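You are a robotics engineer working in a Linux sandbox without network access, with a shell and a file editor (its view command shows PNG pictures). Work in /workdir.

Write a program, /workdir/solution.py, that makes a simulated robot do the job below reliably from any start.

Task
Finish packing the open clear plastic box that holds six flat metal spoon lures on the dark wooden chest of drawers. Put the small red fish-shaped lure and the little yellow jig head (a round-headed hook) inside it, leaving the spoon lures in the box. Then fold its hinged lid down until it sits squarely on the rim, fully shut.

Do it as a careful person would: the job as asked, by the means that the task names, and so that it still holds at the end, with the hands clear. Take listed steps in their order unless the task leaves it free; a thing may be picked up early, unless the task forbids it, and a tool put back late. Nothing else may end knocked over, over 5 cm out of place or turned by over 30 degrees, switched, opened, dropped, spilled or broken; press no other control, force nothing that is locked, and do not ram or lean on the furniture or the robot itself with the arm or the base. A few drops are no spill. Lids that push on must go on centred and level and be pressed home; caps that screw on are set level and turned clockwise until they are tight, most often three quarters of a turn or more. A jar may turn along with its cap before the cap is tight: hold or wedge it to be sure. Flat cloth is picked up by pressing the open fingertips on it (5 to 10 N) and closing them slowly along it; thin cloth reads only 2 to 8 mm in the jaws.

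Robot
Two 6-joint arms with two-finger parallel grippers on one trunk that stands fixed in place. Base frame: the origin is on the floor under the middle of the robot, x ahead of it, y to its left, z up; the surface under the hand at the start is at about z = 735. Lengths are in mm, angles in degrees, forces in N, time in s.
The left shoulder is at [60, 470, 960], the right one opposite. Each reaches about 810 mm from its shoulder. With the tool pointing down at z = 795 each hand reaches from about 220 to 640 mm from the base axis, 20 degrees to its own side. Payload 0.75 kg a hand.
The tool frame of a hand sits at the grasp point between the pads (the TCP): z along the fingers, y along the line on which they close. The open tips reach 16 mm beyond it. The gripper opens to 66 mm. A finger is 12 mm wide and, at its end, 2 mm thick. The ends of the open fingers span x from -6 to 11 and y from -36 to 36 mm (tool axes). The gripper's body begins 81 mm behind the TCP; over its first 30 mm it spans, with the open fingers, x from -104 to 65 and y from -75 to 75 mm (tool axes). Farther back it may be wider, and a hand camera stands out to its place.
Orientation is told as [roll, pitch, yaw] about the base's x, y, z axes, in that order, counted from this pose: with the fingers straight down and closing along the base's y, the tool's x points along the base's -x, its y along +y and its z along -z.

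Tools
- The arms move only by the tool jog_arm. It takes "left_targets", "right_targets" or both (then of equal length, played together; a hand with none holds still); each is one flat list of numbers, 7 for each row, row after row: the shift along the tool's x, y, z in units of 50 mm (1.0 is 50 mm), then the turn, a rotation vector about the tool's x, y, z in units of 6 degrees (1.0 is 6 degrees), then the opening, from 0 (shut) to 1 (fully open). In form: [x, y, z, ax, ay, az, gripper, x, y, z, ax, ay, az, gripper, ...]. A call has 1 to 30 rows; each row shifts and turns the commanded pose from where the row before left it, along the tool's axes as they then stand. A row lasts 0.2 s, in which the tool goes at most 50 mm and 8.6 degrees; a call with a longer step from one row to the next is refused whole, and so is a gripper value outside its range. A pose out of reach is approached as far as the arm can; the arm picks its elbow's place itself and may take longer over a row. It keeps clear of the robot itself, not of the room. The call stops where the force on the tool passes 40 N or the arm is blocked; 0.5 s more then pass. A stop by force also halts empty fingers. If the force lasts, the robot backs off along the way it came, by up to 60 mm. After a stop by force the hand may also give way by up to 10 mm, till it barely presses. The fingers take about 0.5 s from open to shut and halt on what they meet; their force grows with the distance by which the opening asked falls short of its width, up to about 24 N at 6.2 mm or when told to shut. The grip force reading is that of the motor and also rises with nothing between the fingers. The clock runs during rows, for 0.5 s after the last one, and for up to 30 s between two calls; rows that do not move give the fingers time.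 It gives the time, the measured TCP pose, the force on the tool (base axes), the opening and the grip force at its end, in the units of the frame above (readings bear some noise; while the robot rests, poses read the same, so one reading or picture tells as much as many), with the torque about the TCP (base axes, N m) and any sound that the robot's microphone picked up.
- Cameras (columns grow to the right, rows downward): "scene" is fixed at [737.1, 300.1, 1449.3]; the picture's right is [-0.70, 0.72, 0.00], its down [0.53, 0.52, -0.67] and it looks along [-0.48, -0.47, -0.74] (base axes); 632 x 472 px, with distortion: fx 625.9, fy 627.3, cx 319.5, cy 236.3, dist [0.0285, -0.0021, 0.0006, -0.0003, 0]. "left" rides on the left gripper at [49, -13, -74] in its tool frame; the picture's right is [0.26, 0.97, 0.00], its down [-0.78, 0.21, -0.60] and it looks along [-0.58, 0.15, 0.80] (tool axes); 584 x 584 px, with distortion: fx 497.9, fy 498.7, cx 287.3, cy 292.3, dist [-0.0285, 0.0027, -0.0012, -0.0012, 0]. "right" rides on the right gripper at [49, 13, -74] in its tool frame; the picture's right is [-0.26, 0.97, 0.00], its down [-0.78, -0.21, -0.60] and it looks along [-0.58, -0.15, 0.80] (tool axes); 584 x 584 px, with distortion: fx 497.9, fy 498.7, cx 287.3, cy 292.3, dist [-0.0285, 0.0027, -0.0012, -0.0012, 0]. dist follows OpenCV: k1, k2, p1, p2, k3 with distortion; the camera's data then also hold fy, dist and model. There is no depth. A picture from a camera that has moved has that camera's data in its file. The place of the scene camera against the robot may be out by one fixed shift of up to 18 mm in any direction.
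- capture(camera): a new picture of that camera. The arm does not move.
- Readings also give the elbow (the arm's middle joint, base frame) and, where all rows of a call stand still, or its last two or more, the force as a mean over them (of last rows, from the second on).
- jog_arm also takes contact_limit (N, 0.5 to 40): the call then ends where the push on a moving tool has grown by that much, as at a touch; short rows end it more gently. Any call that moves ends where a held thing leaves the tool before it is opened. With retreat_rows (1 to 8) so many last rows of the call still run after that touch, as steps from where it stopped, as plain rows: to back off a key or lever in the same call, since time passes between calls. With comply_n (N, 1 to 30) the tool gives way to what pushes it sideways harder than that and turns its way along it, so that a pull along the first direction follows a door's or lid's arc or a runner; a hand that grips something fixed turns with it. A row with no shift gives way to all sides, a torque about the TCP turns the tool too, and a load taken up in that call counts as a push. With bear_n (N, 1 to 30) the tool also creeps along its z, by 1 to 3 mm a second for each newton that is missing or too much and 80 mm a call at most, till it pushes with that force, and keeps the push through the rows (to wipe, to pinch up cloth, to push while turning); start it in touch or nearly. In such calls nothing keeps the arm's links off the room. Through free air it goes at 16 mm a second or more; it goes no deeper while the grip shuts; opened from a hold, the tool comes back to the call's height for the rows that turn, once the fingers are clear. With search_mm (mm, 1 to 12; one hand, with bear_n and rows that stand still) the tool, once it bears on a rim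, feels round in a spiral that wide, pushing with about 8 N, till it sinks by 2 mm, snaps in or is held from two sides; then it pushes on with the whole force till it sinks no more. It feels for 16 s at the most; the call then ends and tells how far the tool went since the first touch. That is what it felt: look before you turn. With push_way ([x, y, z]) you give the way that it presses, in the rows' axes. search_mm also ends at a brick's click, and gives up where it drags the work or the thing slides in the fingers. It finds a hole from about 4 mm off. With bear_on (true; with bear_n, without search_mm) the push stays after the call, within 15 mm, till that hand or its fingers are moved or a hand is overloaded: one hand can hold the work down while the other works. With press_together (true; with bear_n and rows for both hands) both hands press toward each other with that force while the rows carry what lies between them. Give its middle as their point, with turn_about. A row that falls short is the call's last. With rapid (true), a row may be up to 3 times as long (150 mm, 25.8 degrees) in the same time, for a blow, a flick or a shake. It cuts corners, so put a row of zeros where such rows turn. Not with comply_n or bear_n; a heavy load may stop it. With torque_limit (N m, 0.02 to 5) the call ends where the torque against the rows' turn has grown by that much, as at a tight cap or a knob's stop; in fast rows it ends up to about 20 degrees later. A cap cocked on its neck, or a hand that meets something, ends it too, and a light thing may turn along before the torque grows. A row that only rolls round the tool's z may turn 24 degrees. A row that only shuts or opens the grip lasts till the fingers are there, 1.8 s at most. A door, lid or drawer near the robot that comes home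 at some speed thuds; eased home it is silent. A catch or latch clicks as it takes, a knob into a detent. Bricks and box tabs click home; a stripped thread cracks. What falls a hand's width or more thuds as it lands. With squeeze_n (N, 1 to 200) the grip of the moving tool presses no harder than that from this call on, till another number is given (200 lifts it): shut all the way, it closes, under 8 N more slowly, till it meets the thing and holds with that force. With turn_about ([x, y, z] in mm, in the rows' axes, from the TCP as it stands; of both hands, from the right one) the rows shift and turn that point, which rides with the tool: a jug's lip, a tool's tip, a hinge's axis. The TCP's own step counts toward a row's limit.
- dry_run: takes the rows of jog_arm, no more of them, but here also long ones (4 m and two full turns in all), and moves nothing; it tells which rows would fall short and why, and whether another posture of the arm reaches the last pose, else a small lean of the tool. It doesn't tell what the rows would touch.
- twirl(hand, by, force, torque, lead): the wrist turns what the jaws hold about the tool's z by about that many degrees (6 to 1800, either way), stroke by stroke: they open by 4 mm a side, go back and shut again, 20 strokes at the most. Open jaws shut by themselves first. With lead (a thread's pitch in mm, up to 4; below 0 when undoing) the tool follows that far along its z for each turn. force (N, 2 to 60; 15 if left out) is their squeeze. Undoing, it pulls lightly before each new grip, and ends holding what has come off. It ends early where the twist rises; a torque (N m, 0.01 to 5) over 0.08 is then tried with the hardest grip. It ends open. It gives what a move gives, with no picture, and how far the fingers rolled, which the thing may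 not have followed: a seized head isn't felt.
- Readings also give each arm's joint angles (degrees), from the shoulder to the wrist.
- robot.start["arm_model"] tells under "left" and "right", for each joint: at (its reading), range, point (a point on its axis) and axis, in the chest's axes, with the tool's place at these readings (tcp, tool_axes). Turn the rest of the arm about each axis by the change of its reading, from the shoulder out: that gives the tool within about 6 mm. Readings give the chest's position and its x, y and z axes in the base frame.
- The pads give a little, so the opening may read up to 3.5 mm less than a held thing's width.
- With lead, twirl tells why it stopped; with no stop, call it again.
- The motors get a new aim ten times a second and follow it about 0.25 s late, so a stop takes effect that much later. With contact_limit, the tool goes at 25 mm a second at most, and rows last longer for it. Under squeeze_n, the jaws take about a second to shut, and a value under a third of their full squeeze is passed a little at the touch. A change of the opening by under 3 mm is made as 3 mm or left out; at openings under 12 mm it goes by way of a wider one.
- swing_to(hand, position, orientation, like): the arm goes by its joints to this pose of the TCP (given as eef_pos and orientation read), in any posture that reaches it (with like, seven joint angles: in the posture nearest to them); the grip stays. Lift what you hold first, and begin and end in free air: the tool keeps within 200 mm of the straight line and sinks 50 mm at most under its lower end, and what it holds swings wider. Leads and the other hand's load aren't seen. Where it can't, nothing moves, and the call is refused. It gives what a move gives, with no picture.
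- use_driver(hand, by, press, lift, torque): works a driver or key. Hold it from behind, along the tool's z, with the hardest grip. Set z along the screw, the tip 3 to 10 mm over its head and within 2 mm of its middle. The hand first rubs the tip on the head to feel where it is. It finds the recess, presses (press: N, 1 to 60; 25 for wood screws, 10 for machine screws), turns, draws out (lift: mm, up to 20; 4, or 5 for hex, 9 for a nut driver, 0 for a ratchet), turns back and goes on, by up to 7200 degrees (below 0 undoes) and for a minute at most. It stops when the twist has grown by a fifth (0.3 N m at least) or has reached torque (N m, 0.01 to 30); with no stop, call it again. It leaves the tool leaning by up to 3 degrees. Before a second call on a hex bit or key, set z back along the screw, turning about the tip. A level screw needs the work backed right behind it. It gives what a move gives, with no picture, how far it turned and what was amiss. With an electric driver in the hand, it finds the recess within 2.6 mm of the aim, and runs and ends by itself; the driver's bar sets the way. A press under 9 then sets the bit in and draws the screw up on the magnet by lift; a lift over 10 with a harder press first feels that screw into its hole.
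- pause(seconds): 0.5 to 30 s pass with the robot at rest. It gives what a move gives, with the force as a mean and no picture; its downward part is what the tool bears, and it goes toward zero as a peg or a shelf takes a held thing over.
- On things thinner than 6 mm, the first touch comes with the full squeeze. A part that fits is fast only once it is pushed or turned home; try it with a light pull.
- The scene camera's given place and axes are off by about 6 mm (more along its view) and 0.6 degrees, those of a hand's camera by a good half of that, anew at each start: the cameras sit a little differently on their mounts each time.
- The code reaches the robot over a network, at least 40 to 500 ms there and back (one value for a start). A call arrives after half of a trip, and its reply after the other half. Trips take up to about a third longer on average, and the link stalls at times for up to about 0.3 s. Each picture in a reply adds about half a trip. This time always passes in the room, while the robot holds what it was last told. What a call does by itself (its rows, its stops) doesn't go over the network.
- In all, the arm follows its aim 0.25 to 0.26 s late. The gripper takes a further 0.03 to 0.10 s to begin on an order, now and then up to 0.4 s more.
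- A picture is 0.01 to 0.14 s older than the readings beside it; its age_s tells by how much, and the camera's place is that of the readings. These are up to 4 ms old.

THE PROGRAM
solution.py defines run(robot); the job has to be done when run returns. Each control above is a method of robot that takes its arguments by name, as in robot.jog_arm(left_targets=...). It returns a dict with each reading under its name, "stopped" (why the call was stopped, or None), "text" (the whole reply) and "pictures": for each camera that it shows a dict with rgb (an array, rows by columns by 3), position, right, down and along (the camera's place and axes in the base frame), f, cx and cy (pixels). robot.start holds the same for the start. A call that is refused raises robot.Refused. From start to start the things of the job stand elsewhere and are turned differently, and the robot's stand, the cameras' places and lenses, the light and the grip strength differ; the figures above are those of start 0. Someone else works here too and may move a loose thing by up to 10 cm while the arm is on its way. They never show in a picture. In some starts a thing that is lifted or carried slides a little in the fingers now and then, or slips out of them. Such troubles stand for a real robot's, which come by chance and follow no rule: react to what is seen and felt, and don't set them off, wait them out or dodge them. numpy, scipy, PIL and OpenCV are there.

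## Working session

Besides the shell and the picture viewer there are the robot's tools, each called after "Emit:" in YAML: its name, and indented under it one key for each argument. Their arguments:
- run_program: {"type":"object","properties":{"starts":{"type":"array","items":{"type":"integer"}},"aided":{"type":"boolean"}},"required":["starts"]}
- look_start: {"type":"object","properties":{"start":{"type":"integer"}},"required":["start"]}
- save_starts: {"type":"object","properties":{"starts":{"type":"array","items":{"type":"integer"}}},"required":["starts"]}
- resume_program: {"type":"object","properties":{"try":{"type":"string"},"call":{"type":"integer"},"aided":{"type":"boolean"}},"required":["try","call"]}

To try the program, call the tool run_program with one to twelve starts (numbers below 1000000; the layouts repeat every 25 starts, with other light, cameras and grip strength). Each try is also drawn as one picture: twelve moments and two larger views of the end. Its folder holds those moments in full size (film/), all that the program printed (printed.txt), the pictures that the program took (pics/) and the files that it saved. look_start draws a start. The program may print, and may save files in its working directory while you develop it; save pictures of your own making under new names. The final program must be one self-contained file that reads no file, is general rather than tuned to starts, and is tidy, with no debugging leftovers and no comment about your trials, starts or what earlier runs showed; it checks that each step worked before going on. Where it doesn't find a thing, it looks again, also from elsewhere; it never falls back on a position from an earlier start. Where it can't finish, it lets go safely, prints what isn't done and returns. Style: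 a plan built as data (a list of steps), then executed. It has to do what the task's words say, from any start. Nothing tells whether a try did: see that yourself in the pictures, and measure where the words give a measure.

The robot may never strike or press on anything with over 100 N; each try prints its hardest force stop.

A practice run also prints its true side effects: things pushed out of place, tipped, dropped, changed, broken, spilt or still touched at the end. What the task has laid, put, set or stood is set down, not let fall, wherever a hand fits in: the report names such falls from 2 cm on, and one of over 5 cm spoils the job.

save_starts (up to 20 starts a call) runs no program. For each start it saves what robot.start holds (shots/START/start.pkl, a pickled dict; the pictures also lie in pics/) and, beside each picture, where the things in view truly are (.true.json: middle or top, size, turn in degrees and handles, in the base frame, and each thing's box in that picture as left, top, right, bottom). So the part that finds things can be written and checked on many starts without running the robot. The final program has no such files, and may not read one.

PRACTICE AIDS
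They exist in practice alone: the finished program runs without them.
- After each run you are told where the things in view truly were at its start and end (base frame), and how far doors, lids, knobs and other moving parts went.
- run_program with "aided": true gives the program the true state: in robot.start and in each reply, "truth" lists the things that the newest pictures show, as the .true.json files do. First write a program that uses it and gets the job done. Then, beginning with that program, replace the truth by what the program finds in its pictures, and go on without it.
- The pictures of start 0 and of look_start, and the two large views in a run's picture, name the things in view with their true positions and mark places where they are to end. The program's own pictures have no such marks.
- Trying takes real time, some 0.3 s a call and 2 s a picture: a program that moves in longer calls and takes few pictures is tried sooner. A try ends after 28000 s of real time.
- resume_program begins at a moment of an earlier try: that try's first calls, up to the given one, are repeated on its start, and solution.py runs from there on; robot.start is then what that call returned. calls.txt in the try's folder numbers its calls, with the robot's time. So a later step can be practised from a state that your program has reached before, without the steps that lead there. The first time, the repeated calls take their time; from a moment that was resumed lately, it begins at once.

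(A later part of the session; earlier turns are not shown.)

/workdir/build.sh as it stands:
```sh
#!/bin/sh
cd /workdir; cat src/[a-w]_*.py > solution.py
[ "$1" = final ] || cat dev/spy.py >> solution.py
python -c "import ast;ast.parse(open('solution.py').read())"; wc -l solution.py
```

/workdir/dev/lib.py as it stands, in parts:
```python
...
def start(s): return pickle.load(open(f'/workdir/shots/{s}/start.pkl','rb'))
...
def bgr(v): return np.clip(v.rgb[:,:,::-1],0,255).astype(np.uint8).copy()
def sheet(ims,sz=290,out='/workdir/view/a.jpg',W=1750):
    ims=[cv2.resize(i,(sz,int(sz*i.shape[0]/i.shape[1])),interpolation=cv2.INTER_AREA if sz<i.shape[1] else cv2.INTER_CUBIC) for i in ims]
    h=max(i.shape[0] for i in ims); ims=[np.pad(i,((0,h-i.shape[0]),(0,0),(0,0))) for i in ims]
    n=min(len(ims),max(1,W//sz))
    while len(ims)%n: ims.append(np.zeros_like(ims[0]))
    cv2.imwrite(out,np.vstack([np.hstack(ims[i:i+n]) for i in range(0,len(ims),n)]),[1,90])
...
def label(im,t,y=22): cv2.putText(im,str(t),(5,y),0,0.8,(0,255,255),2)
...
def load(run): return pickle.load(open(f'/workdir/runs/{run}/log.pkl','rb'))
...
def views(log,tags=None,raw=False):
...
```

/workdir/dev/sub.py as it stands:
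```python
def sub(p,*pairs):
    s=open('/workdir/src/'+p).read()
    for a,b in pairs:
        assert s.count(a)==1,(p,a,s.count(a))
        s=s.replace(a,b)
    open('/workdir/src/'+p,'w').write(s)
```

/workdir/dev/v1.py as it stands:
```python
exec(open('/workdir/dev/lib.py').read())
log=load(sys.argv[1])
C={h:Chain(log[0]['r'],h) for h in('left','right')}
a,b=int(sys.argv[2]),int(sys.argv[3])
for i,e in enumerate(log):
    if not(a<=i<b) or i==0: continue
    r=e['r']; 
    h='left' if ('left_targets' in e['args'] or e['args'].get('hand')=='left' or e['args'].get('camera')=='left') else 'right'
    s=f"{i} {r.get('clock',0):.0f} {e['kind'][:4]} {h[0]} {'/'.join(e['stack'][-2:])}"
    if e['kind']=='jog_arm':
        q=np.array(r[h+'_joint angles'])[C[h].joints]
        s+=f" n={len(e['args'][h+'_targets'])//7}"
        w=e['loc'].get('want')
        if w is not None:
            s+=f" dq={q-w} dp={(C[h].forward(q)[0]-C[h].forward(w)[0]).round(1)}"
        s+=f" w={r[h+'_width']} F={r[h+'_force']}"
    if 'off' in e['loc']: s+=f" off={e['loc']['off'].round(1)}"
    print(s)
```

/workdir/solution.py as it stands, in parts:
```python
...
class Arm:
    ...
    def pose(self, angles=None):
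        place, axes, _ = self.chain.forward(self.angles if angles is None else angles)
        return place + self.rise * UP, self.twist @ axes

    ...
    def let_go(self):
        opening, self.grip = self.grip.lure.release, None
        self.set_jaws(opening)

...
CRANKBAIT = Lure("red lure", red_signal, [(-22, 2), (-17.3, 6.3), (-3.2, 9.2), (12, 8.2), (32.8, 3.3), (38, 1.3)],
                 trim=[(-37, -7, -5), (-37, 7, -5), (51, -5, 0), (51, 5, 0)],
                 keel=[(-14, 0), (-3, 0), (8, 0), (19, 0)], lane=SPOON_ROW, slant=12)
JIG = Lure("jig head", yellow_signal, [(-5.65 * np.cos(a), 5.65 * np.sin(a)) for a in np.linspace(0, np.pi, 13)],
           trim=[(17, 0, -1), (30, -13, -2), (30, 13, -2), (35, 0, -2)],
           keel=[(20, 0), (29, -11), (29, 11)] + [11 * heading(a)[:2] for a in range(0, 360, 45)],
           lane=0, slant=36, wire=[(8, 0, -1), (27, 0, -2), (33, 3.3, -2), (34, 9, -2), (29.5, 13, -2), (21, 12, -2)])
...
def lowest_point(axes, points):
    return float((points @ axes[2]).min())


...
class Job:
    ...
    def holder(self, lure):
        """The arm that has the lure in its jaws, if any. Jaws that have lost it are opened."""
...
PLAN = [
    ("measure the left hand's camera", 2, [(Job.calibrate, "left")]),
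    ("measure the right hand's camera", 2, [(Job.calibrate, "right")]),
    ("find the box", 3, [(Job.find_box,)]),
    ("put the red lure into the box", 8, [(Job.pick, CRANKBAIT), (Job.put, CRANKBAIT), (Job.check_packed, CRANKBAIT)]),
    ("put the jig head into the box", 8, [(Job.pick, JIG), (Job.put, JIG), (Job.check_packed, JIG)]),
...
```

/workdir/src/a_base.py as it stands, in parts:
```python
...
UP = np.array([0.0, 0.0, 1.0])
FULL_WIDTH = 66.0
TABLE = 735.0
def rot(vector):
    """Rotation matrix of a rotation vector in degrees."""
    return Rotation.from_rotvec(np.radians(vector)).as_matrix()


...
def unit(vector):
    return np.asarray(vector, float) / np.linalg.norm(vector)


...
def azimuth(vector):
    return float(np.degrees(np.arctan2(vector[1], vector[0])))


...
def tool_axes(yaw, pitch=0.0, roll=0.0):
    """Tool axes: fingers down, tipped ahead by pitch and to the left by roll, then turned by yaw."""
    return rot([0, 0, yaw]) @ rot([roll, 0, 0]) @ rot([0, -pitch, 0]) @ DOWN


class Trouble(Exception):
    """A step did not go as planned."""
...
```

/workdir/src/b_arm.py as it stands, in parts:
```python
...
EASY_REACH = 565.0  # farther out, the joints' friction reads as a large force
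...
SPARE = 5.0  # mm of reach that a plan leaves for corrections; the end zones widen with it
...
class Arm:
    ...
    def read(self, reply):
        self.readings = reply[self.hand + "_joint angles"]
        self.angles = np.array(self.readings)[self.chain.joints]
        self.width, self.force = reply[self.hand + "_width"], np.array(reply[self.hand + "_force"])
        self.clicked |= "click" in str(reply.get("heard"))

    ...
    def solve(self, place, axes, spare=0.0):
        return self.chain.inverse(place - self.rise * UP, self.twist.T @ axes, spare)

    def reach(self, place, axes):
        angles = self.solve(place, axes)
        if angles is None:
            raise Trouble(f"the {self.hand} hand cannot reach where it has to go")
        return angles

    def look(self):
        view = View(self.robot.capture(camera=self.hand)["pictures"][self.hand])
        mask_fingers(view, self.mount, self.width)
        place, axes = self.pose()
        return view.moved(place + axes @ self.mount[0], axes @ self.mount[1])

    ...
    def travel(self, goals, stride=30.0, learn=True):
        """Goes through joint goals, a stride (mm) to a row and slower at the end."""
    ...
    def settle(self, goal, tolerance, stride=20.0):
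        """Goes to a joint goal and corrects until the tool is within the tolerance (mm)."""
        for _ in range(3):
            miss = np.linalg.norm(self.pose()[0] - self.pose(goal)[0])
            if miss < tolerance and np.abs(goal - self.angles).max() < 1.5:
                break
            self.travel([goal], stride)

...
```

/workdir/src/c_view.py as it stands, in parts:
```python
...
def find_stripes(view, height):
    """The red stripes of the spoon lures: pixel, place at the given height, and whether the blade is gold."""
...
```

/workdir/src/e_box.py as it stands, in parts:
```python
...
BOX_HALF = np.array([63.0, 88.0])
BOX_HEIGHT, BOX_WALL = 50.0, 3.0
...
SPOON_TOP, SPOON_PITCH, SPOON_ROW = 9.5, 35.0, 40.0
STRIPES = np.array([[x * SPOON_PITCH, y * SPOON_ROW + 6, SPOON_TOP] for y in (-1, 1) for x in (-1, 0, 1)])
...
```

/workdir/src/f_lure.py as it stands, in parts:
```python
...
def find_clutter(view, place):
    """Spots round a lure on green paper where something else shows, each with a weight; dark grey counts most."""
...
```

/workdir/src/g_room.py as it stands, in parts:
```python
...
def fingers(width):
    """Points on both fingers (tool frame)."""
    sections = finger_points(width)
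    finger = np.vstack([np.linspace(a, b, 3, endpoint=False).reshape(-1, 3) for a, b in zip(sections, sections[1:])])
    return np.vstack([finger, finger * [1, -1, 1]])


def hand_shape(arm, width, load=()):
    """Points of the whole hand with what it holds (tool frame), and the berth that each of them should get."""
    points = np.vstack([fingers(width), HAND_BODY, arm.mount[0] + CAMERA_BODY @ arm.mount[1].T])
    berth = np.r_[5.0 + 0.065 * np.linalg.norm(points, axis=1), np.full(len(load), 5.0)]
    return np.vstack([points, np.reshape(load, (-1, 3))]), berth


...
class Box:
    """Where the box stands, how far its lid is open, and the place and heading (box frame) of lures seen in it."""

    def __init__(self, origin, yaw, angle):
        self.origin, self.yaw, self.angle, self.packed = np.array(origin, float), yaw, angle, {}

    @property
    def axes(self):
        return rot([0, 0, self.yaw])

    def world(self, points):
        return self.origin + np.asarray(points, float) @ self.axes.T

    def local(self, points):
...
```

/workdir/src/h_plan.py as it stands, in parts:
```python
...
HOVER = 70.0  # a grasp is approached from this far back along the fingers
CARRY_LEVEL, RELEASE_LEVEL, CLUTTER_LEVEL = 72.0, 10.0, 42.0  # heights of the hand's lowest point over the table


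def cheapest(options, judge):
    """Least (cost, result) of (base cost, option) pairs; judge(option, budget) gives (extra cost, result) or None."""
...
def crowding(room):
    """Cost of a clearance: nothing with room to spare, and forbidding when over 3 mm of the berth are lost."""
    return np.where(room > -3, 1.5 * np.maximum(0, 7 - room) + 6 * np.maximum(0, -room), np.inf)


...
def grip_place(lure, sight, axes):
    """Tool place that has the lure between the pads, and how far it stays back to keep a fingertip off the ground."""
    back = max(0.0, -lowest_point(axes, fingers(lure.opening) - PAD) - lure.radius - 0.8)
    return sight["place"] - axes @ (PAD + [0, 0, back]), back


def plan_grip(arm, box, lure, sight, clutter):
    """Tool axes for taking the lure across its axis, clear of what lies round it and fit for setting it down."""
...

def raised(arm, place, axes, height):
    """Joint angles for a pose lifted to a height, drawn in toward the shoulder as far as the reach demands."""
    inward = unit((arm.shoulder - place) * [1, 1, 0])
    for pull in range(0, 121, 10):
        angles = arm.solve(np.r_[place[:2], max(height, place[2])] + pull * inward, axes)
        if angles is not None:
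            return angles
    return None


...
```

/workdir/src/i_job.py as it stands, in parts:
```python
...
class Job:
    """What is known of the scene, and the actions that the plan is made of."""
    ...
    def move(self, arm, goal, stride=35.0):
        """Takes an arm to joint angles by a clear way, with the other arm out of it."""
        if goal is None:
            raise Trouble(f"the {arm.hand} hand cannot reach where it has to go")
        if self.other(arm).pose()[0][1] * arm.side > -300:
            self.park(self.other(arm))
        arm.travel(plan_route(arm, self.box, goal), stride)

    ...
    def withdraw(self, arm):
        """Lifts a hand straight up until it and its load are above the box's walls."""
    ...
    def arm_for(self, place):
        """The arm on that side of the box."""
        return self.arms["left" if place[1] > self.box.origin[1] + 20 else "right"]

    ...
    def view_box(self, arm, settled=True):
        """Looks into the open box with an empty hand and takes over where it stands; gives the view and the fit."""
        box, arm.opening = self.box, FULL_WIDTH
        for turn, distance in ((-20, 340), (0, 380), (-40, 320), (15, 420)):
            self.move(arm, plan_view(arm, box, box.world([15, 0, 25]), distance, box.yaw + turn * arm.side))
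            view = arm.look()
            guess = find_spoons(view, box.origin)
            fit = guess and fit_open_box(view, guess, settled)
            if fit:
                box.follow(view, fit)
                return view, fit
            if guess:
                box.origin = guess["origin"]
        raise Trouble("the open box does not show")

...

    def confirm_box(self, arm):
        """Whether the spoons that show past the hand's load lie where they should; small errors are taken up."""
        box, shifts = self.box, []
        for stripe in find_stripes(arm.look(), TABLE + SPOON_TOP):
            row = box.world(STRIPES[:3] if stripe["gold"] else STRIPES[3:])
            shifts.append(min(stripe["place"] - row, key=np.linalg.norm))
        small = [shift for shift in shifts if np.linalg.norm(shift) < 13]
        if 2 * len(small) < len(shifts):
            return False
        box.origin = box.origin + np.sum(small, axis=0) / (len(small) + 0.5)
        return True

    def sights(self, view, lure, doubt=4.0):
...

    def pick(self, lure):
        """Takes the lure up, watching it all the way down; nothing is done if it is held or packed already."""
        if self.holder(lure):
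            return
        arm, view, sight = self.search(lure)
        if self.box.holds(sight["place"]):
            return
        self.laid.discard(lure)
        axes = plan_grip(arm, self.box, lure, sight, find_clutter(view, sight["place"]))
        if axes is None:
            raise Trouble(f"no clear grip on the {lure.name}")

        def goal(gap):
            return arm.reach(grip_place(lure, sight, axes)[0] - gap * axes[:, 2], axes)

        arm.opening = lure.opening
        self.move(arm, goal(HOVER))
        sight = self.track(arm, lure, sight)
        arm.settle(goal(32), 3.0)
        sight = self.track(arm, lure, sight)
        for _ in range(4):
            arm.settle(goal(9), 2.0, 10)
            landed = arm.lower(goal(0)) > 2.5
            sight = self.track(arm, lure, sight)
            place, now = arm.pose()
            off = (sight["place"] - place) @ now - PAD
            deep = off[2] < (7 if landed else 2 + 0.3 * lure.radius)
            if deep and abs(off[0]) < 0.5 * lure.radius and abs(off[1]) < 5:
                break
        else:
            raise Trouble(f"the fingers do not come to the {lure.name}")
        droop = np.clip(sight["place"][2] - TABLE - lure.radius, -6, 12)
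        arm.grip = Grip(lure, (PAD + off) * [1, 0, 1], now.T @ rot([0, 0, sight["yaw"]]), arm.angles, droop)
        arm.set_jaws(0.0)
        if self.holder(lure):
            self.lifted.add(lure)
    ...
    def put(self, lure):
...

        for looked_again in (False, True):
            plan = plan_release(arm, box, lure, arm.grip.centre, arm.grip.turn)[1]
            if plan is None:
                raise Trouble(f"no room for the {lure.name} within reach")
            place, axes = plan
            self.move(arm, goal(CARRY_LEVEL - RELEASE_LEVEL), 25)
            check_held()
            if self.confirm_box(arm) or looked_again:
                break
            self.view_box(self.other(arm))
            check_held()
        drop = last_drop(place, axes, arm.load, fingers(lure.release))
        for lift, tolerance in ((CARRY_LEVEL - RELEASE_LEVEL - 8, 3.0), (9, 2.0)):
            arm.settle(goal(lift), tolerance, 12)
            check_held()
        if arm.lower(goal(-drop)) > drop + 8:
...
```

View /workdir/view/a.jpg

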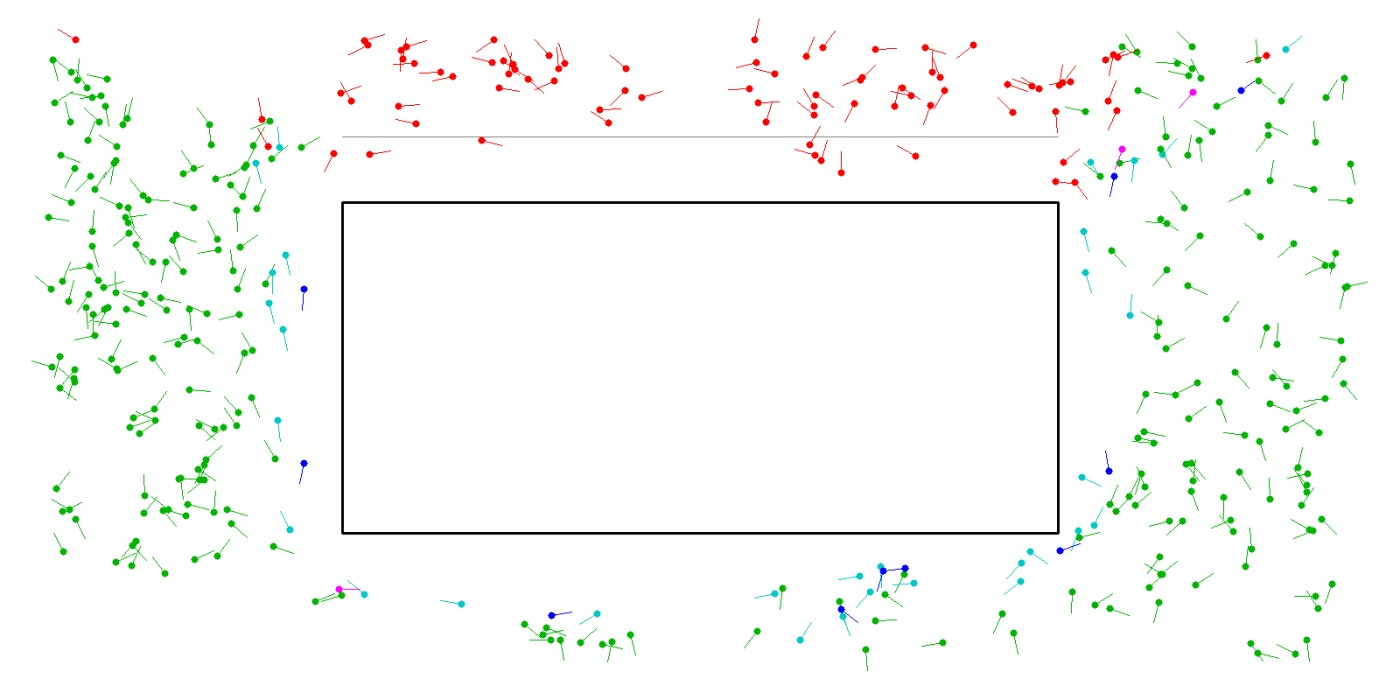

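```bash
cd /workdir; cat > dev/shift.py <<'E'
exec(open('/workdir/dev/lib.py').read())
for run in sys.argv[1:]:
    log=load(run); out=[]
    for i,e,h,v,p,R in views(log):
        if h=='scene' or not e['box'] or not(e['stack'][-1] in('search','confirm_box')): continue
        box=Box(*e['box']); S=[]
        for st in find_stripes(v,TABLE+SPOON_TOP):
            row=box.world(STRIPES[:3] if st['gold'] else STRIPES[3:]); S.append(min(st['place']-row,key=np.linalg.norm)@box.axes)
        if S: out.append(f"{i}{h[0]}{e['stack'][-1][0]} n{len(S)} {np.median(S,0)[:2].round().astype(int)}±{np.std(S,0)[:2].max():.0f}")
    print(run[4:],' | '.join(out))
E
python dev/shift.py $(cd runs; ls -d 018*)
```

```text
start200 25ls n7 [-5  0]±49 | 39lc n1 [-1  2]±0 | 53rs n2 [2 3]±0 | 71rs n3 [4 2]±10 | 93rs n6 [ 2 -9]±41 | 113rs n3 [3 1]±1 | 124rs n3 [15  4]±10 | 138rc n5 [-15   3]±9 | 145rc n5 [0 1]±9
start201 23ls n4 [ 83 161]±131 | 25ls n1 [ 4 -3]±0 | 29ls n1 [ 4 -3]±0 | 31ls n2 [ 1 -4]±1 | 33ls n2 [ 1 -3]±1 | 35ls n3 [ 1 -4]±1 | 37ls n2 [ 1 -4]±1 | 39ls n3 [-1 -5]±1 | 41ls n3 [ 1 -4]±104 | 43ls n2 [ 0 -3]±1
start202 25ls n2 [-38 110]±37 | 54rs n2 [ -24 -342]±143 | 68rc n2 [3 2]±1
start203 23ls n1 [-8  2]±0 | 36lc n5 [ -6 -27]±223 | 43lc n1 [-5 12]±0 | 58rs n4 [-65 -65]±75 | 70rc n2 [ 4 10]±2
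start205 38lc n1 [ 1 -2]±0 | 65rc n2 [3 3]±1
start207 23ls n6 [-41  43]±104 | 25ls n2 [ 54 223]±66 | 32ls n1 [-12 195]±0 | 34ls n5 [-50  47]±43 | 46lc n2 [  32 -317]±314 | 58rs n2 [-134 -194]±15 | 70rc n3 [ 3 -3]±1
start209 36lc n2 [-1  2]±1 | 47rs n5 [15 -9]±115 | 61rc n3 [ 4 -7]±2
start210 23ls n1 [213 289]±0 | 45lc n2 [ 5 -1]±1 | 72rc n2 [5 2]±1
start212 23ls n2 [-42 125]±10 | 34ls n1 [1 1]±0 | 46lc n2 [ 4 -1]±2 | 59rs n1 [  99 -412]±0 | 81rc n3 [ 8 -1]±2
start213 36lc n2 [ 3 -1]±1 | 48rs n1 [-164 -247]±0 | 63rc n3 [ 5 -2]±1
start216 36lc n2 [ 2 -2]±1 | 52rs n4 [-49 -94]±96 | 64rc n4 [ 2 -7]±2
start217 23ls n1 [203  -1]±0 | 38lc n3 [ 2 -1]±27 | 52ls n1 [-88  65]±0 | 57rs n3 [17 -4]±151 | 77rc n3 [3 1]±1
```

```bash
cd /workdir; python - <<'E'
exec(open('dev/sub.py').read())
sub('g_room.py',
('''    """Where the box stands, how far its lid is open, and the place and heading (box frame) of lures seen in it."""

    def __init__(self, origin, yaw, angle):
        self.origin, self.yaw, self.angle, self.packed = np.array(origin, float), yaw, angle, {}
''','''    """Where the box stands and how far its lid is open."""

    def __init__(self, origin, yaw, angle):
        self.origin, self.yaw, self.angle = np.array(origin, float), yaw, angle
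        self.packed = {}  # place and heading (box frame) of each lure that was seen in it
        self.slid = np.zeros(3)  # how far the robot has slid it (box frame)
'''))
sub('h_plan.py',
('''CARRY_LEVEL, RELEASE_LEVEL, CLUTTER_LEVEL = 72.0, 10.0, 42.0  # heights of the hand's lowest point over the table
''','''# Heights of the hand's lowest point over the table.
CARRY_LEVEL, CLUTTER_LEVEL, PUSH_LEVEL, RELEASE_LEVEL = 72.0, 42.0, 34.0, 10.0
RUN_UP, SLIDE_LIMIT = 14.0, 38.0  # a push begins this far from the wall, and all pushes move the box no farther
'''),
('''def raised(arm''','''def plan_push(arm, box, shift):
    """Tool pose (box frame) at which the open fingers, side by side, meet the wall that is pushed for a shift."""
    way, shape = unit(shift), hand_shape(arm, FULL_WIDTH)

    def judge(option, _):
        flip, pitch, aside = option
        axes = tool_axes(azimuth(way) + flip, pitch)
        points = fingers(FULL_WIDTH) @ axes.T
        height = PUSH_LEVEL - points[:, 2].min()
        front = (points[points[:, 2] + height < BOX_HEIGHT + 4] @ way).max()
        place = height * UP + aside * np.cross(UP, way) - (BOX_HALF @ np.abs(way[:2]) + front) * way
        stations = box.world(place + [(CARRY_LEVEL - PUSH_LEVEL) * UP - RUN_UP * way, -RUN_UP * way, shift])
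        if any(arm.solve(station, box.axes @ axes, SPARE) is None for station in stations):
            return None
        stretch = arm.stretch(stations, box.axes @ axes).max()
        room = box.room(stations[:2], box.axes @ axes, shape).min()
        return crowding(room) + 0.3 * max(stretch - EASY_REACH, 0), (place, axes)

    options = itertools.product((0, 180), range(-30, 31, 10), (0, -12, 12))
    return cheapest([(np.abs(option) @ [0.02, 0.2, 0.5], option) for option in options], judge)[1]


def plan_slide(arm, box, lure, sight, clutter):
    """Small shifts (box frame) of the box after which the lure could be gripped, the least first."""
    for distance, way in itertools.product((10, 20, 30), np.array([[0, 1, 0], [1, 0, 0], [0, -1, 0]])):
        shift, moved = (distance + 6) * way, Box(box.world(distance * way), box.yaw, box.angle)
        if np.linalg.norm(box.slid + shift) < SLIDE_LIMIT and plan_grip(arm, moved, lure, sight, clutter) is not None:
            yield shift


def raised(arm'''))
sub('i_job.py',
('''    def confirm_box(self, arm):
        """Whether the spoons that show past the hand's load lie where they should; small errors are taken up."""
        box, shifts = self.box, []
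        for stripe in find_stripes(arm.look(), TABLE + SPOON_TOP):
''','''    def confirm_box(self, view):
        """Whether the spoons in the view lie where they should; small errors of the box's place are taken up."""
        box, shifts = self.box, []
        for stripe in find_stripes(view, TABLE + SPOON_TOP):
'''),
('''        if 2 * len(small) < len(shifts):
            return False
        box.origin = box.origin + np.sum(small, axis=0) / (len(small) + 0.5)
        return True
''','''        if small:
            box.origin = box.origin + np.median(small, axis=0) * len(small) / (len(small) + 0.5)
        return 2 * len(small) >= len(shifts)
'''),
('''                view = arm.look()
                sights = self.sights(view, lure)
''','''                view = arm.look()
                self.confirm_box(view)
                sights = self.sights(view, lure)
'''),
('if self.confirm_box(arm) or looked_again','if self.confirm_box(arm.look()) or looked_again'),
('''    def pick(self, lure):
''','''    def slide_box(self, shifts):
        """Slides the box by the first of the shifts that a hand can give it; tells whether there was one."""
        box = self.box
        for shift in shifts:
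            way = unit(shift)
            arm = self.arm_for(box.world(-BOX_HALF[1] * way))
            plan = plan_push(arm, box, shift)
            if plan:
                break
        else:
            return False

        def goal(offset):
            return arm.reach(box.world(plan[0] + offset - RUN_UP * way), box.axes @ plan[1])

        arm.opening = FULL_WIDTH
        self.move(arm, goal((CARRY_LEVEL - PUSH_LEVEL) * UP))
        self.confirm_box(arm.look())
        arm.settle(goal(0), 3.0, 12)
        box.slid = box.slid + shift
        arm.travel([goal(shift + RUN_UP * way), goal(shift)], 6, learn=False)
        box.origin = box.world(shift)
        self.withdraw(arm)
        self.view_box(arm)
        return True

    def pick(self, lure):
'''),
('''        axes = plan_grip(arm, self.box, lure, sight, find_clutter(view, sight["place"]))
        if axes is None:
            raise Trouble(f"no clear grip on the {lure.name}")
''','''        clutter = find_clutter(view, sight["place"])
        axes = plan_grip(arm, self.box, lure, sight, clutter)
        if axes is None:
            slid = self.slide_box(plan_slide(arm, self.box, lure, sight, clutter))
            raise Trouble(f"no clear grip on the {lure.name}" + ", so the box was slid aside" * slid)
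'''),
('''            deep = off[2] < (7 if landed else 2 + 0.3 * lure.radius)
''','''            deep = off[2] < (7 if landed else min(6, grip_place(lure, sight, axes)[1] + 0.5 * lure.radius))
'''))
E
cat > dev/push.py <<'E'
exec(open('/workdir/dev/lib.py').read())
class Fake:
    def __init__(s,st): s.start=st
def desc(R):
    y=azimuth(-R[:,0]); z=rot([0,0,-y])@R[:,2]; return 'y%4d p%3d r%3d'%(y,round(np.degrees(np.arcsin(z[0]))),round(np.degrees(np.arcsin(z[1]))))
job=Job(Fake(start(0)))
for c in [(485,-90),(435,-90),(385,-90),(435,-140)]:
    box=job.box=Box([*c,735],10,100)
    for way in np.array([[0,1,0],[1,0,0],[0,-1,0]]):
        arm=job.arm_for(box.world(-88*way)); P=plan_push(arm,box,36*way)
        print(c,way,arm.hand,P and (P[0].round(),desc(P[1]),box.room(box.world(P[0]-14*way),box.axes@P[1],hand_shape(arm,66)).round(),arm.stretch(box.world(P[0]+36*way),box.axes@P[1]).round()))
E
python dev/push.py; ./build.sh; sed -n 20,34p runs/018_start201/calls.txt | cut -c1-150
```

```text
(485, -90) [0 1 0] right (array([  0., -95.,  52.]), 'y  89 p 20 r  0', np.float64(6.0), np.float64(515.0))
(485, -90) [1 0 0] right (array([-70.,   0.,  50.]), 'y   0 p  0 r  0', np.float64(5.0), np.float64(542.0))
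(485, -90) [ 0 -1  0] left (array([ 0., 97., 52.]), 'y -89 p 30 r  0', np.float64(6.0), np.float64(564.0))
(435, -90) [0 1 0] right (array([  0., -95.,  52.]), 'y  89 p 20 r  0', np.float64(6.0), np.float64(472.0))
(435, -90) [1 0 0] right (array([-70.,   0.,  50.]), 'y   0 p  0 r  0', np.float64(5.0), np.float64(507.0))
(435, -90) [ 0 -1  0] left (array([ 0., 95., 52.]), 'y -89 p 20 r  0', np.float64(6.0), np.float64(560.0))
(385, -90) [0 1 0] right (array([  0., -95.,  52.]), 'y  89 p 20 r  0', np.float64(6.0), np.float64(431.0))
(385, -90) [1 0 0] right (array([-70.,   0.,  50.]), 'y   0 p  0 r  0', np.float64(5.0), np.float64(475.0))
(385, -90) [ 0 -1  0] left (array([ 0., 95., 52.]), 'y -89 p 20 r  0', np.float64(6.0), np.float64(530.0))
(435, -140) [0 1 0] right (array([  0., -95.,  52.]), 'y  89 p 20 r  0', np.float64(6.0), np.float64(447.0))
(435, -140) [1 0 0] right (array([-70.,   0.,  50.]), 'y   0 p  0 r  0', np.float64(5.0), np.float64(472.0))
(435, -140) [ 0 -1  0] left (array([ 0., 97., 52.]), 'y -89 p 30 r  0', np.float64(6.0), np.float64(569.0))
1466 solution.py
20 35.5 s capture
21 36.0 s capture
22 38.5 s jog_arm
23 38.8 s capture
24 41.0 s jog_arm
25 41.3 s capture
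26 44.2 s jog_arm
27 44.5 s capture
28 46.8 s jog_arm
29 47.1 s capture
30 49.1 s jog_arm
31 49.4 s capture
32 51.4 s jog_arm
33 51.7 s capture
34 53.6 s jog_arm
```

```bash
cd /workdir; python - <<'E'
exec(open('dev/sub.py').read())
sub('i_job.py',
('''"""Slides the box by the first of the shifts that a hand can give it; tells whether there was one."""''','''"""Slides the box by the first of the shifts that a hand can give it, if any."""'''),
('''        else:
            return False

        def goal(offset)''','''        else:
            return

        def goal(offset)'''),
('''        self.withdraw(arm)
        self.view_box(arm)
        return True
''','''        self.withdraw(arm)
'''),
('''            slid = self.slide_box(plan_slide(arm, self.box, lure, sight, clutter))
            raise Trouble(f"no clear grip on the {lure.name}" + ", so the box was slid aside" * slid)
''','''            self.slide_box(plan_slide(arm, self.box, lure, sight, clutter))
            self.view_box(arm)
            raise Trouble(f"there was no room for a grip on the {lure.name}")
'''))
E
./build.sh
```

```text
1465 solution.py
```

Emit:
run_program:
  starts: [201,200]
  aided: true

```text
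start 201: the program ran to its end; ended at 166 s after 84 calls; force stops 0; side effects: none; picture: runs/019_start201/film.png
truly, at the start (base frame, mm): red crankbait middle [361.0, 60.0, 744.0], turned 19.0 degrees; clear lure box top [385.0, -90.0, 738.0], turned -80.0 degrees; yellow jig head middle [313.0, -225.0, 744.0], turned -109.0 degrees; clear lure box lid middle [461.0, -77.0, 853.0], turned to 100.0 degrees (shut 0.0, open 110.0); silver spoon lure middle [378.0, -50.0, 741.0], turned -81.0 degrees; split shot tin lid middle [510.0, 65.0, 761.0], turned 0.0 degrees; silver spoon lure middle [343.0, -57.0, 741.0], turned -79.0 degrees; silver spoon lure middle [413.0, -44.0, 741.0], turned -83.0 degrees; clear lure box middle [385.0, -90.0, 760.0], turned -80.0 degrees; camping lantern power button middle [561.0, 23.0, 791.0], slid to -0.0 (shut 0.0, open 3.0); split shot tin middle [510.0, 65.0, 750.0], turned 0.0 degrees; camping lantern middle [600.0, 45.0, 836.0], turned -60.0 degrees; gold spoon lure middle [392.0, -129.0, 741.0], turned -77.0 degrees; gold spoon lure middle [358.0, -136.0, 741.0], turned -80.0 degrees; gold spoon lure middle [426.0, -123.0, 741.0], turned -81.0 degrees; line counter middle [380.0, -270.0, 754.0], turned 20.0 degrees
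truly, at the end (base frame, mm): red crankbait middle [363.0, -58.0, 747.0], turned -82.0 degrees; clear lure box lid middle [384.0, -88.0, 787.0], turned to -0.0 degrees (shut 0.0, open 110.0); line counter middle [380.0, -270.0, 754.0], turned 20.0 degrees; fishing magazine middle [371.0, -306.0, 737.0], turned -3.0 degrees; lip balm middle [424.0, -345.0, 747.0], turned -115.0 degrees; yellow cap middle [351.0, -512.0, 774.0], turned -62.0 degrees; gold spoon lure middle [359.0, -133.0, 741.0], turned -80.0 degrees; gold spoon lure middle [393.0, -127.0, 741.0], turned -77.0 degrees; gold spoon lure middle [427.0, -121.0, 741.0], turned -82.0 degrees; clear lure box middle [386.0, -87.0, 760.0], turned -80.0 degrees; red owl figurine middle [600.0, -350.0, 782.0], turned -55.0 degrees; knots book middle [593.0, -480.0, 797.0], turned 84.0 degrees; pond life book middle [589.0, -480.0, 776.0], turned 88.0 degrees; silver spoon lure middle [344.0, -55.0, 741.0], turned -80.0 degrees; wild game book middle [585.0, -480.0, 749.0], turned 92.0 degrees; silver spoon lure middle [379.0, -47.0, 741.0], turned -80.0 degrees
truly, parts that move: clear lure box lid turns from 0 (shut) to 110 (open) degrees: 100 at the start, -0 to 100 on the way, -0 at the end; camping lantern power button slides from 0 (shut) to 3 (open) mm: -0 at the start, -0 to -0 on the way, -0 at the end; top chest drawer slides from 0 (shut) to 285 (open) mm: 0 at the start, 0 to 0 on the way, 0 at the end; black spinning reel crank turns from 0 (shut) to 360 (open) degrees: 0.5 at the start, 0.5 to 0.5 on the way, 0.5 at the end
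Done: both lures are in the box and its lid is shut.

start 200: the program ran to its end; ended at 167 s after 86 calls; force stops 0; side effects: none; picture: runs/019_start200/film.png
truly, at the start (base frame, mm): red crankbait middle [444.0, 38.0, 744.0], turned -15.0 degrees; clear lure box top [485.0, -90.0, 738.0], turned -80.0 degrees; yellow jig head middle [414.0, -236.0, 744.0], turned -132.0 degrees; clear lure box lid middle [561.0, -77.0, 853.0], turned to 100.0 degrees (shut 0.0, open 110.0); silver spoon lure middle [443.0, -57.0, 741.0], turned -79.0 degrees; silver spoon lure middle [478.0, -50.0, 741.0], turned -81.0 degrees; clear lure box middle [485.0, -90.0, 760.0], turned -80.0 degrees; silver spoon lure middle [513.0, -44.0, 741.0], turned -83.0 degrees; line counter middle [480.0, -270.0, 754.0], turned 20.0 degrees; split shot tin lid middle [610.0, 65.0, 761.0], turned 0.0 degrees; fishing magazine middle [470.0, -305.0, 737.0], turned -3.0 degrees; gold spoon lure middle [458.0, -136.0, 741.0], turned -80.0 degrees; lip balm middle [523.0, -344.0, 747.0], turned -114.0 degrees; yellow cap middle [451.0, -512.0, 774.0], turned -62.0 degrees; gold spoon lure middle [492.0, -129.0, 741.0], turned -77.0 degrees; split shot tin middle [610.0, 65.0, 750.0], turned 0.0 degrees
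truly, at the end (base frame, mm): red crankbait middle [503.0, -61.0, 749.0], turned -72.0 degrees; clear lure box top [486.0, -89.0, 738.0], turned -80.0 degrees; clear lure box lid middle [484.0, -89.0, 787.0], turned to -0.0 degrees (shut 0.0, open 110.0); line counter middle [480.0, -270.0, 754.0], turned 20.0 degrees; fishing magazine middle [470.0, -305.0, 737.0], turned -3.0 degrees; yellow cap middle [451.0, -512.0, 774.0], turned -62.0 degrees; lip balm middle [524.0, -344.0, 747.0], turned -114.0 degrees; gold spoon lure middle [459.0, -135.0, 741.0], turned -80.0 degrees; gold spoon lure middle [492.0, -128.0, 741.0], turned -77.0 degrees; clear lure box middle [486.0, -89.0, 760.0], turned -80.0 degrees; gold spoon lure middle [527.0, -122.0, 741.0], turned -82.0 degrees; silver spoon lure middle [444.0, -56.0, 741.0], turned -79.0 degrees; silver spoon lure middle [478.0, -50.0, 741.0], turned -82.0 degrees
truly, parts that move: clear lure box lid turns from 0 (shut) to 110 (open) degrees: 100 at the start, -0 to 100 on the way, -0 at the end; camping lantern power button slides from 0 (shut) to 3 (open) mm: -0 at the start, -0 to -0 on the way, -0 at the end; top chest drawer slides from 0 (shut) to 285 (open) mm: 0 at the start, 0 to 0 on the way, 0 at the end; black spinning reel crank turns from 0 (shut) to 360 (open) degrees: 0.5 at the start, 0.5 to 0.5 on the way, 0.5 at the end
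Done: both lures are in the box and its lid is shut.
```

```bash
cd /workdir; cat > dev/resume.py <<'E'

_run2=run
def run(robot):
    st=dict(pickle.load(open('/workdir/runs/RUN/log.pkl','rb'))[0]['r'])
    now=robot.pause(seconds=0.5)
    for k in now:
        if k.endswith('joint angles') or k.endswith('_width'): st[k]=now[k]
    class R:
        start=st; Refused=robot.Refused
        def __getattr__(s,n): return getattr(robot,n)
    _run2(R())
E
./build.sh; sed 's/RUN/018_start201/' dev/resume.py >> solution.py
```

```text
1465 solution.py
```

Emit:
resume_program:
  try: "018_start201"
  call: 29
  aided: true

```text
start 201: the program ran to its end; ended at 245 s after 101 calls; force stops 0; side effects: none; picture: runs/020_start201/film.png
truly, at the start (base frame, mm): red crankbait middle [361.0, 60.0, 744.0], turned 19.0 degrees; clear lure box top [385.0, -90.0, 738.0], turned -80.0 degrees; yellow jig head middle [313.0, -225.0, 744.0], turned -109.0 degrees; clear lure box lid middle [461.0, -77.0, 853.0], turned to 100.0 degrees (shut 0.0, open 110.0); silver spoon lure middle [378.0, -50.0, 741.0], turned -81.0 degrees; split shot tin lid middle [510.0, 65.0, 761.0], turned 0.0 degrees; silver spoon lure middle [343.0, -57.0, 741.0], turned -79.0 degrees; silver spoon lure middle [413.0, -44.0, 741.0], turned -83.0 degrees; clear lure box middle [385.0, -90.0, 760.0], turned -80.0 degrees; camping lantern power button middle [561.0, 23.0, 791.0], slid to -0.0 (shut 0.0, open 3.0); split shot tin middle [510.0, 65.0, 750.0], turned 0.0 degrees; camping lantern middle [600.0, 45.0, 836.0], turned -60.0 degrees; gold spoon lure middle [392.0, -129.0, 741.0], turned -77.0 degrees; gold spoon lure middle [358.0, -136.0, 741.0], turned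 -80.0 degrees; gold spoon lure middle [426.0, -123.0, 741.0], turned -81.0 degrees; line counter middle [380.0, -270.0, 754.0], turned 20.0 degrees
truly, at the end (base frame, mm): red crankbait middle [366.0, -72.0, 749.0], turned -74.0 degrees; clear lure box lid middle [386.0, -101.0, 787.0], turned to -0.0 degrees (shut 0.0, open 110.0); line counter middle [381.0, -277.0, 754.0], turned 21.0 degrees; fishing magazine middle [372.0, -312.0, 737.0], turned -2.0 degrees; yellow cap middle [351.0, -512.0, 774.0], turned -62.0 degrees; lip balm middle [426.0, -350.0, 747.0], turned -114.0 degrees; gold spoon lure middle [359.0, -147.0, 741.0], turned -81.0 degrees; gold spoon lure middle [393.0, -141.0, 741.0], turned -79.0 degrees; gold spoon lure middle [428.0, -136.0, 741.0], turned -83.0 degrees; clear lure box middle [388.0, -101.0, 760.0], turned -82.0 degrees; red owl figurine middle [600.0, -350.0, 782.0], turned -55.0 degrees; knots book middle [593.0, -480.0, 797.0], turned 84.0 degrees; silver spoon lure middle [347.0, -67.0, 741.0], turned -80.0 degrees; pond life book middle [589.0, -480.0, 776.0], turned 88.0 degrees; silver spoon lure middle [383.0, -62.0, 741.0], turned -83.0 degrees; wild game book middle [585.0, -480.0, 749.0], turned 92.0 degrees
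truly, parts that move: clear lure box lid turns from 0 (shut) to 110 (open) degrees: 100 at the start, -0 to 100.1 on the way, -0 at the end; camping lantern power button slides from 0 (shut) to 3 (open) mm: -0 at the start, -0 to -0 on the way, -0 at the end; top chest drawer slides from 0 (shut) to 285 (open) mm: 0 at the start, 0 to 0 on the way, 0 at the end; black spinning reel crank turns from 0 (shut) to 360 (open) degrees: 0.5 at the start, 0.5 to 0.5 on the way, 0.5 at the end
Trying to put the red lure into the box: there was no room for a grip on the red lure.
Done: both lures are in the box and its lid is shut.
```

```bash
cd /workdir; python dev/ev.py 020; python dev/ev.py 019; python dev/v1.py 020_start201 22 52 | cut -c1-170; python - <<'E'
exec(open('/workdir/dev/lib.py').read())
log=load('020_start201')
ims=[]
for i,e,h,v,p,R in views(log):
    if 22<=i<52:
        im=bgr(v); label(im,f"{i} {e['stack'][-1]}"); ims.append(im)
sheet(ims[:10],340)
E
```

```text
020_start201 | r [-18  32  14] y-82 t20 | y [30  4  8] y-8 t2 F20 lid [0.6] box@29:pick[  2. -14.]; rfall 1 t16; yfall 0 t2; box@81:put[1. 3.]; rfall 0 t21; yfall 6 t22
019_start200 | r [22 25 14] y-82 t21 | y [-10   7   8] y6 t2 F14 lid [0.6] rfall 12 t30; yfall 0 t2; rfall 0 t21; yfall 2 t3
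019_start201 | r [-18  33  12] y-92 t0 | y [29  5  8] y-6 t2 F19 lid [0.4] rfall 7 t7; yfall 0 t2; box@66:put[0. 2.]; rfall 0 t0; yfall 6 t21
22 87 jog_ l search/move n=7 dq=[-0.11  0.17  0.29 -0.   -0.16  0.06] dp=[ 0.4  1.1 -2.8] w=65.9 F=[8.1, -18.7, 1.6]
23 0 capt l pick/search
24 89 jog_ l search/move n=7 dq=[ 0.02 -0.04  0.07  0.1  -0.21  0.23] dp=[-0.2 -0.7  0. ] w=65.9 F=[-14.3, 19.2, -1.9]
25 0 capt l pick/search
26 96 jog_ l slide_box/move n=19 dq=[-0.04  0.26 -0.06 -0.42  0.13  0.32] dp=[ 0.4  1.4 -2.5] w=65.9 F=[12.2, -16.7, -5.1]
27 0 capt l pick/slide_box
28 98 jog_ l pick/slide_box n=6 dq=[ 0.17  0.25 -0.4  -0.44  0.42  0.23] dp=[-0.8 -0.8 -0.8] w=65.9 F=[-9.9, 12.5, 4.8]
29 101 jog_ l pick/slide_box n=11 dq=[ 0.01  0.22 -0.04  0.25 -0.09 -0.45] dp=[-0.5 -0.3 -1.7] w=65.9 F=[13.3, -16.5, -6.9]
30 103 jog_ l slide_box/withdraw n=5 dq=[-0.1   0.24 -0.15 -0.51  0.21 -0.04] dp=[ 1.3  1.7 -2. ] w=65.9 F=[-1.1, 1.6, -8.7]
31 106 jog_ l view_box/move n=12 dq=[ 0.03 -0.16  0.09  0.51  0.21 -0.01] dp=[-2.2 -0.1  1.3] w=65.9 F=[-2.2, 1.5, -8.4]
32 0 capt l pick/view_box
33 109 jog_ l search/move n=8 dq=[ 0.06 -0.16  0.08 -0.12 -0.09  0.24] dp=[-0.1 -0.2  1. ] w=65.9 F=[0.8, -1.4, 3.4]
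34 0 capt l pick/search
35 113 jog_ l pick/move n=9 dq=[-0.08  0.07 -0.02  0.14  0.02 -0.22] dp=[ 0.2  0.4 -0.6] w=35.0 F=[11.2, -17.5, -6.1]
36 0 capt l pick/track
37 115 jog_ l pick n=5 dq=[-0.02  0.13 -0.11 -0.26  0.18  0.5 ] dp=[ 0.6  0.7 -0.7] w=35.0 F=[-9.7, 12.9, 5.4]
38 0 capt l pick/track
39 118 jog_ l pick n=6 dq=[-0.05 -0.17  0.3   0.   -0.27 -0.14] dp=[-0.1  0.5  0.3] w=35.0 F=[-10.1, 13.8, 6.2]
40 120 jog_ l pick n=5 dq=[ 0.04 -0.34  0.25  0.   -0.12  0.  ] dp=[-0.4 -0.3  2.2] w=35.4 F=[-11.9, 14.1, 9.2]
41 0 capt l pick/track
42 121 jog_ l pick n=2 dq=[-0.1   0.28 -0.08  0.49 -0.03 -0.6 ] dp=[-0.3  0.4 -2.5] w=35.0 F=[10.9, -15.1, -9.4] off=[-0.3  1.1  6.2]
43 122 jog_ l pick n=2 dq=[-0.17  0.18  0.    0.19  0.3   0.04] dp=[ 0.2  2.3 -2.2] w=35.0 F=[8.7, -10.4, -8.9] off=[-0.3  1.1  6.2]
44 124 jog_ l pick n=2 dq=[0.03 0.08 0.   0.19 0.37 0.1 ] dp=[-1.2  1.  -1.3] w=35.0 F=[4.7, -5.9, -9.0] off=[-0.3  1.1  6.2]
45 125 jog_ l pick n=5 dq=[ 0.01 -0.09 -0.24  0.05  0.12 -0.49] dp=[ 0.7 -1.2  2. ] w=35.4 F=[-11.8, 14.5, 8.7] off=[-0.3  1.1  6.2]
46 0 capt l pick/track off=[-0.3  1.1  6.2]
47 128 jog_ l pick n=4 w=15.8 F=[-7.0, 8.6, 5.5] off=[1.1 2.1 5.3]
48 130 jog_ l pick n=7 dq=[-0.03 -0.16  0.15 -0.01 -0.26 -0.09] dp=[ 0.3 -0.3  1. ] w=15.8 F=[12.2, -14.4, -9.2] off=[1.1 2.1 5.3]
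49 132 jog_ l pick/withdraw n=6 dq=[ 0.1  -0.14  0.02 -0.44 -0.22  0.24] dp=[ 0.6 -0.9  1.6] w=15.8 F=[1.3, 0.3, -8.3] off=[1.1 2.1 5.3]
50 138 jog_ l put/move n=27 dq=[-0.12  0.2  -0.08  0.03  0.4  -0.13] dp=[ 0.2  1.7 -2. ] w=15.8 F=[-13.7, 22.3, 0.8]
51 0 capt l put
```

View /workdir/view/a.jpg

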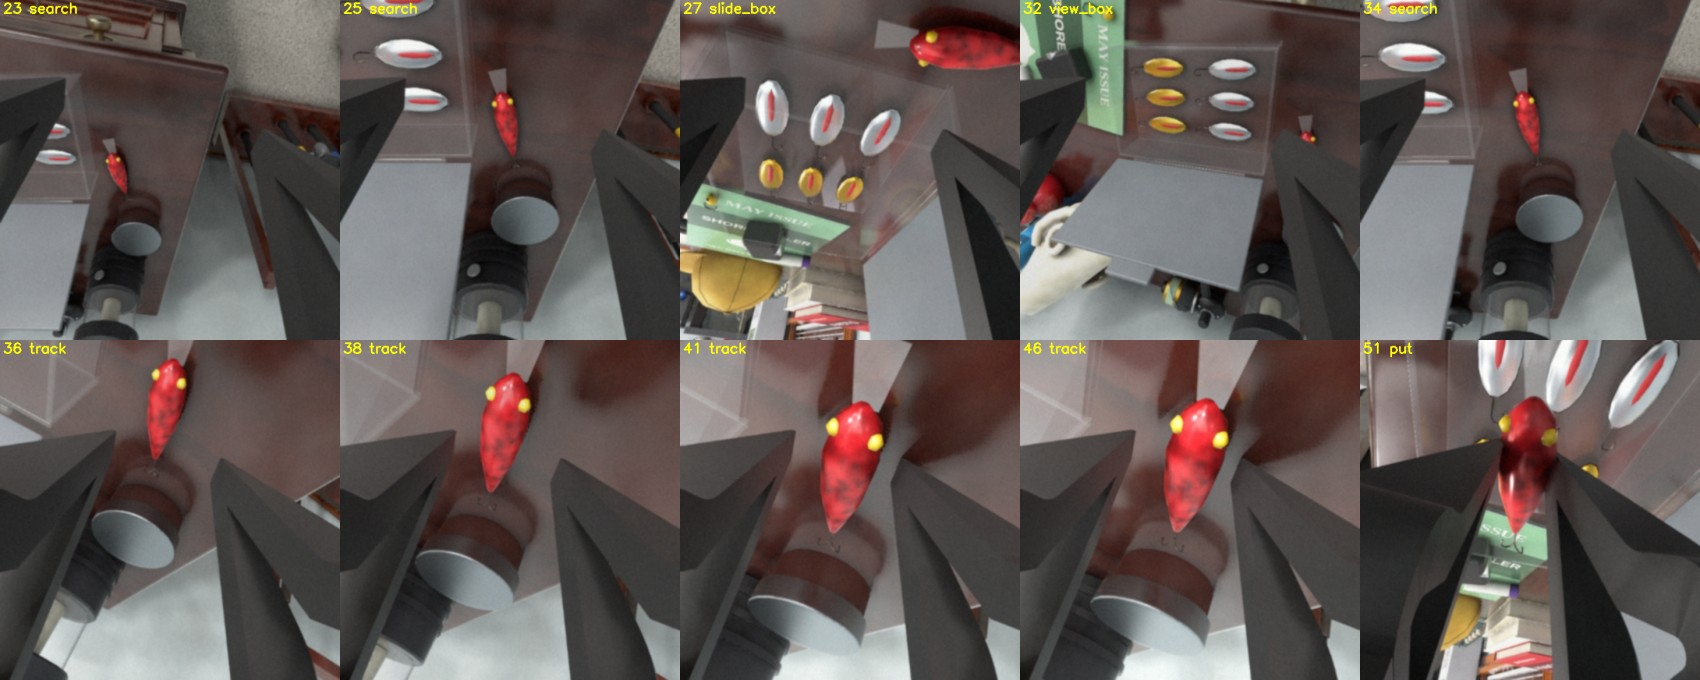

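```bash
cd /workdir; cat > dev/dropper.py <<'E'

_put=Job.put; _done=set()
def _drop(self,lure):
    arm=self.holder(lure)
    if arm is None or lure in _done: return _put(self,lure)
    _done.add(lure); box=self.box
    rng=np.random.default_rng(int(abs(self.robot.start['left_eef_pos'][0]*1000+self.robot.start['right_eef_pos'][1]*77))+len(_done))
    side=1 if lure is CRANKBAIT else -1
    for _ in range(200):
        gap=rng.uniform(2,22)
        p=np.array([rng.uniform(-60,35),side*(88+gap),0]) if (side>0 or rng.random()<0.5) else np.array([-63-gap,rng.uniform(-88,-20),0])
        axes=tool_axes(rng.uniform(-120,120),rng.uniform(-15,15))
        place=box.world(p)-axes@arm.grip.centre; place[2]=TABLE+62-lowest_point(axes,np.vstack([fingers(arm.width),arm.load]))
        q=arm.solve(place,axes,SPARE)
        if q is not None and box.room(place,axes,hand_shape(arm,40,arm.load))>3: break
    self.move(arm,q,25); print('dropping',lure.name,p.round(),round(azimuth((axes@arm.grip.turn)[:,0])-box.yaw))
    self.last_seen[lure]=np.r_[arm.pose()[0][:2],TABLE]; arm.let_go()
    raise Trouble('dropped')
PLAN[3][2][1]=(_drop,CRANKBAIT); PLAN[4][2][1]=(_drop,JIG)
E
./build.sh; cat dev/dropper.py >> solution.py
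```

```text
1465 solution.py
```

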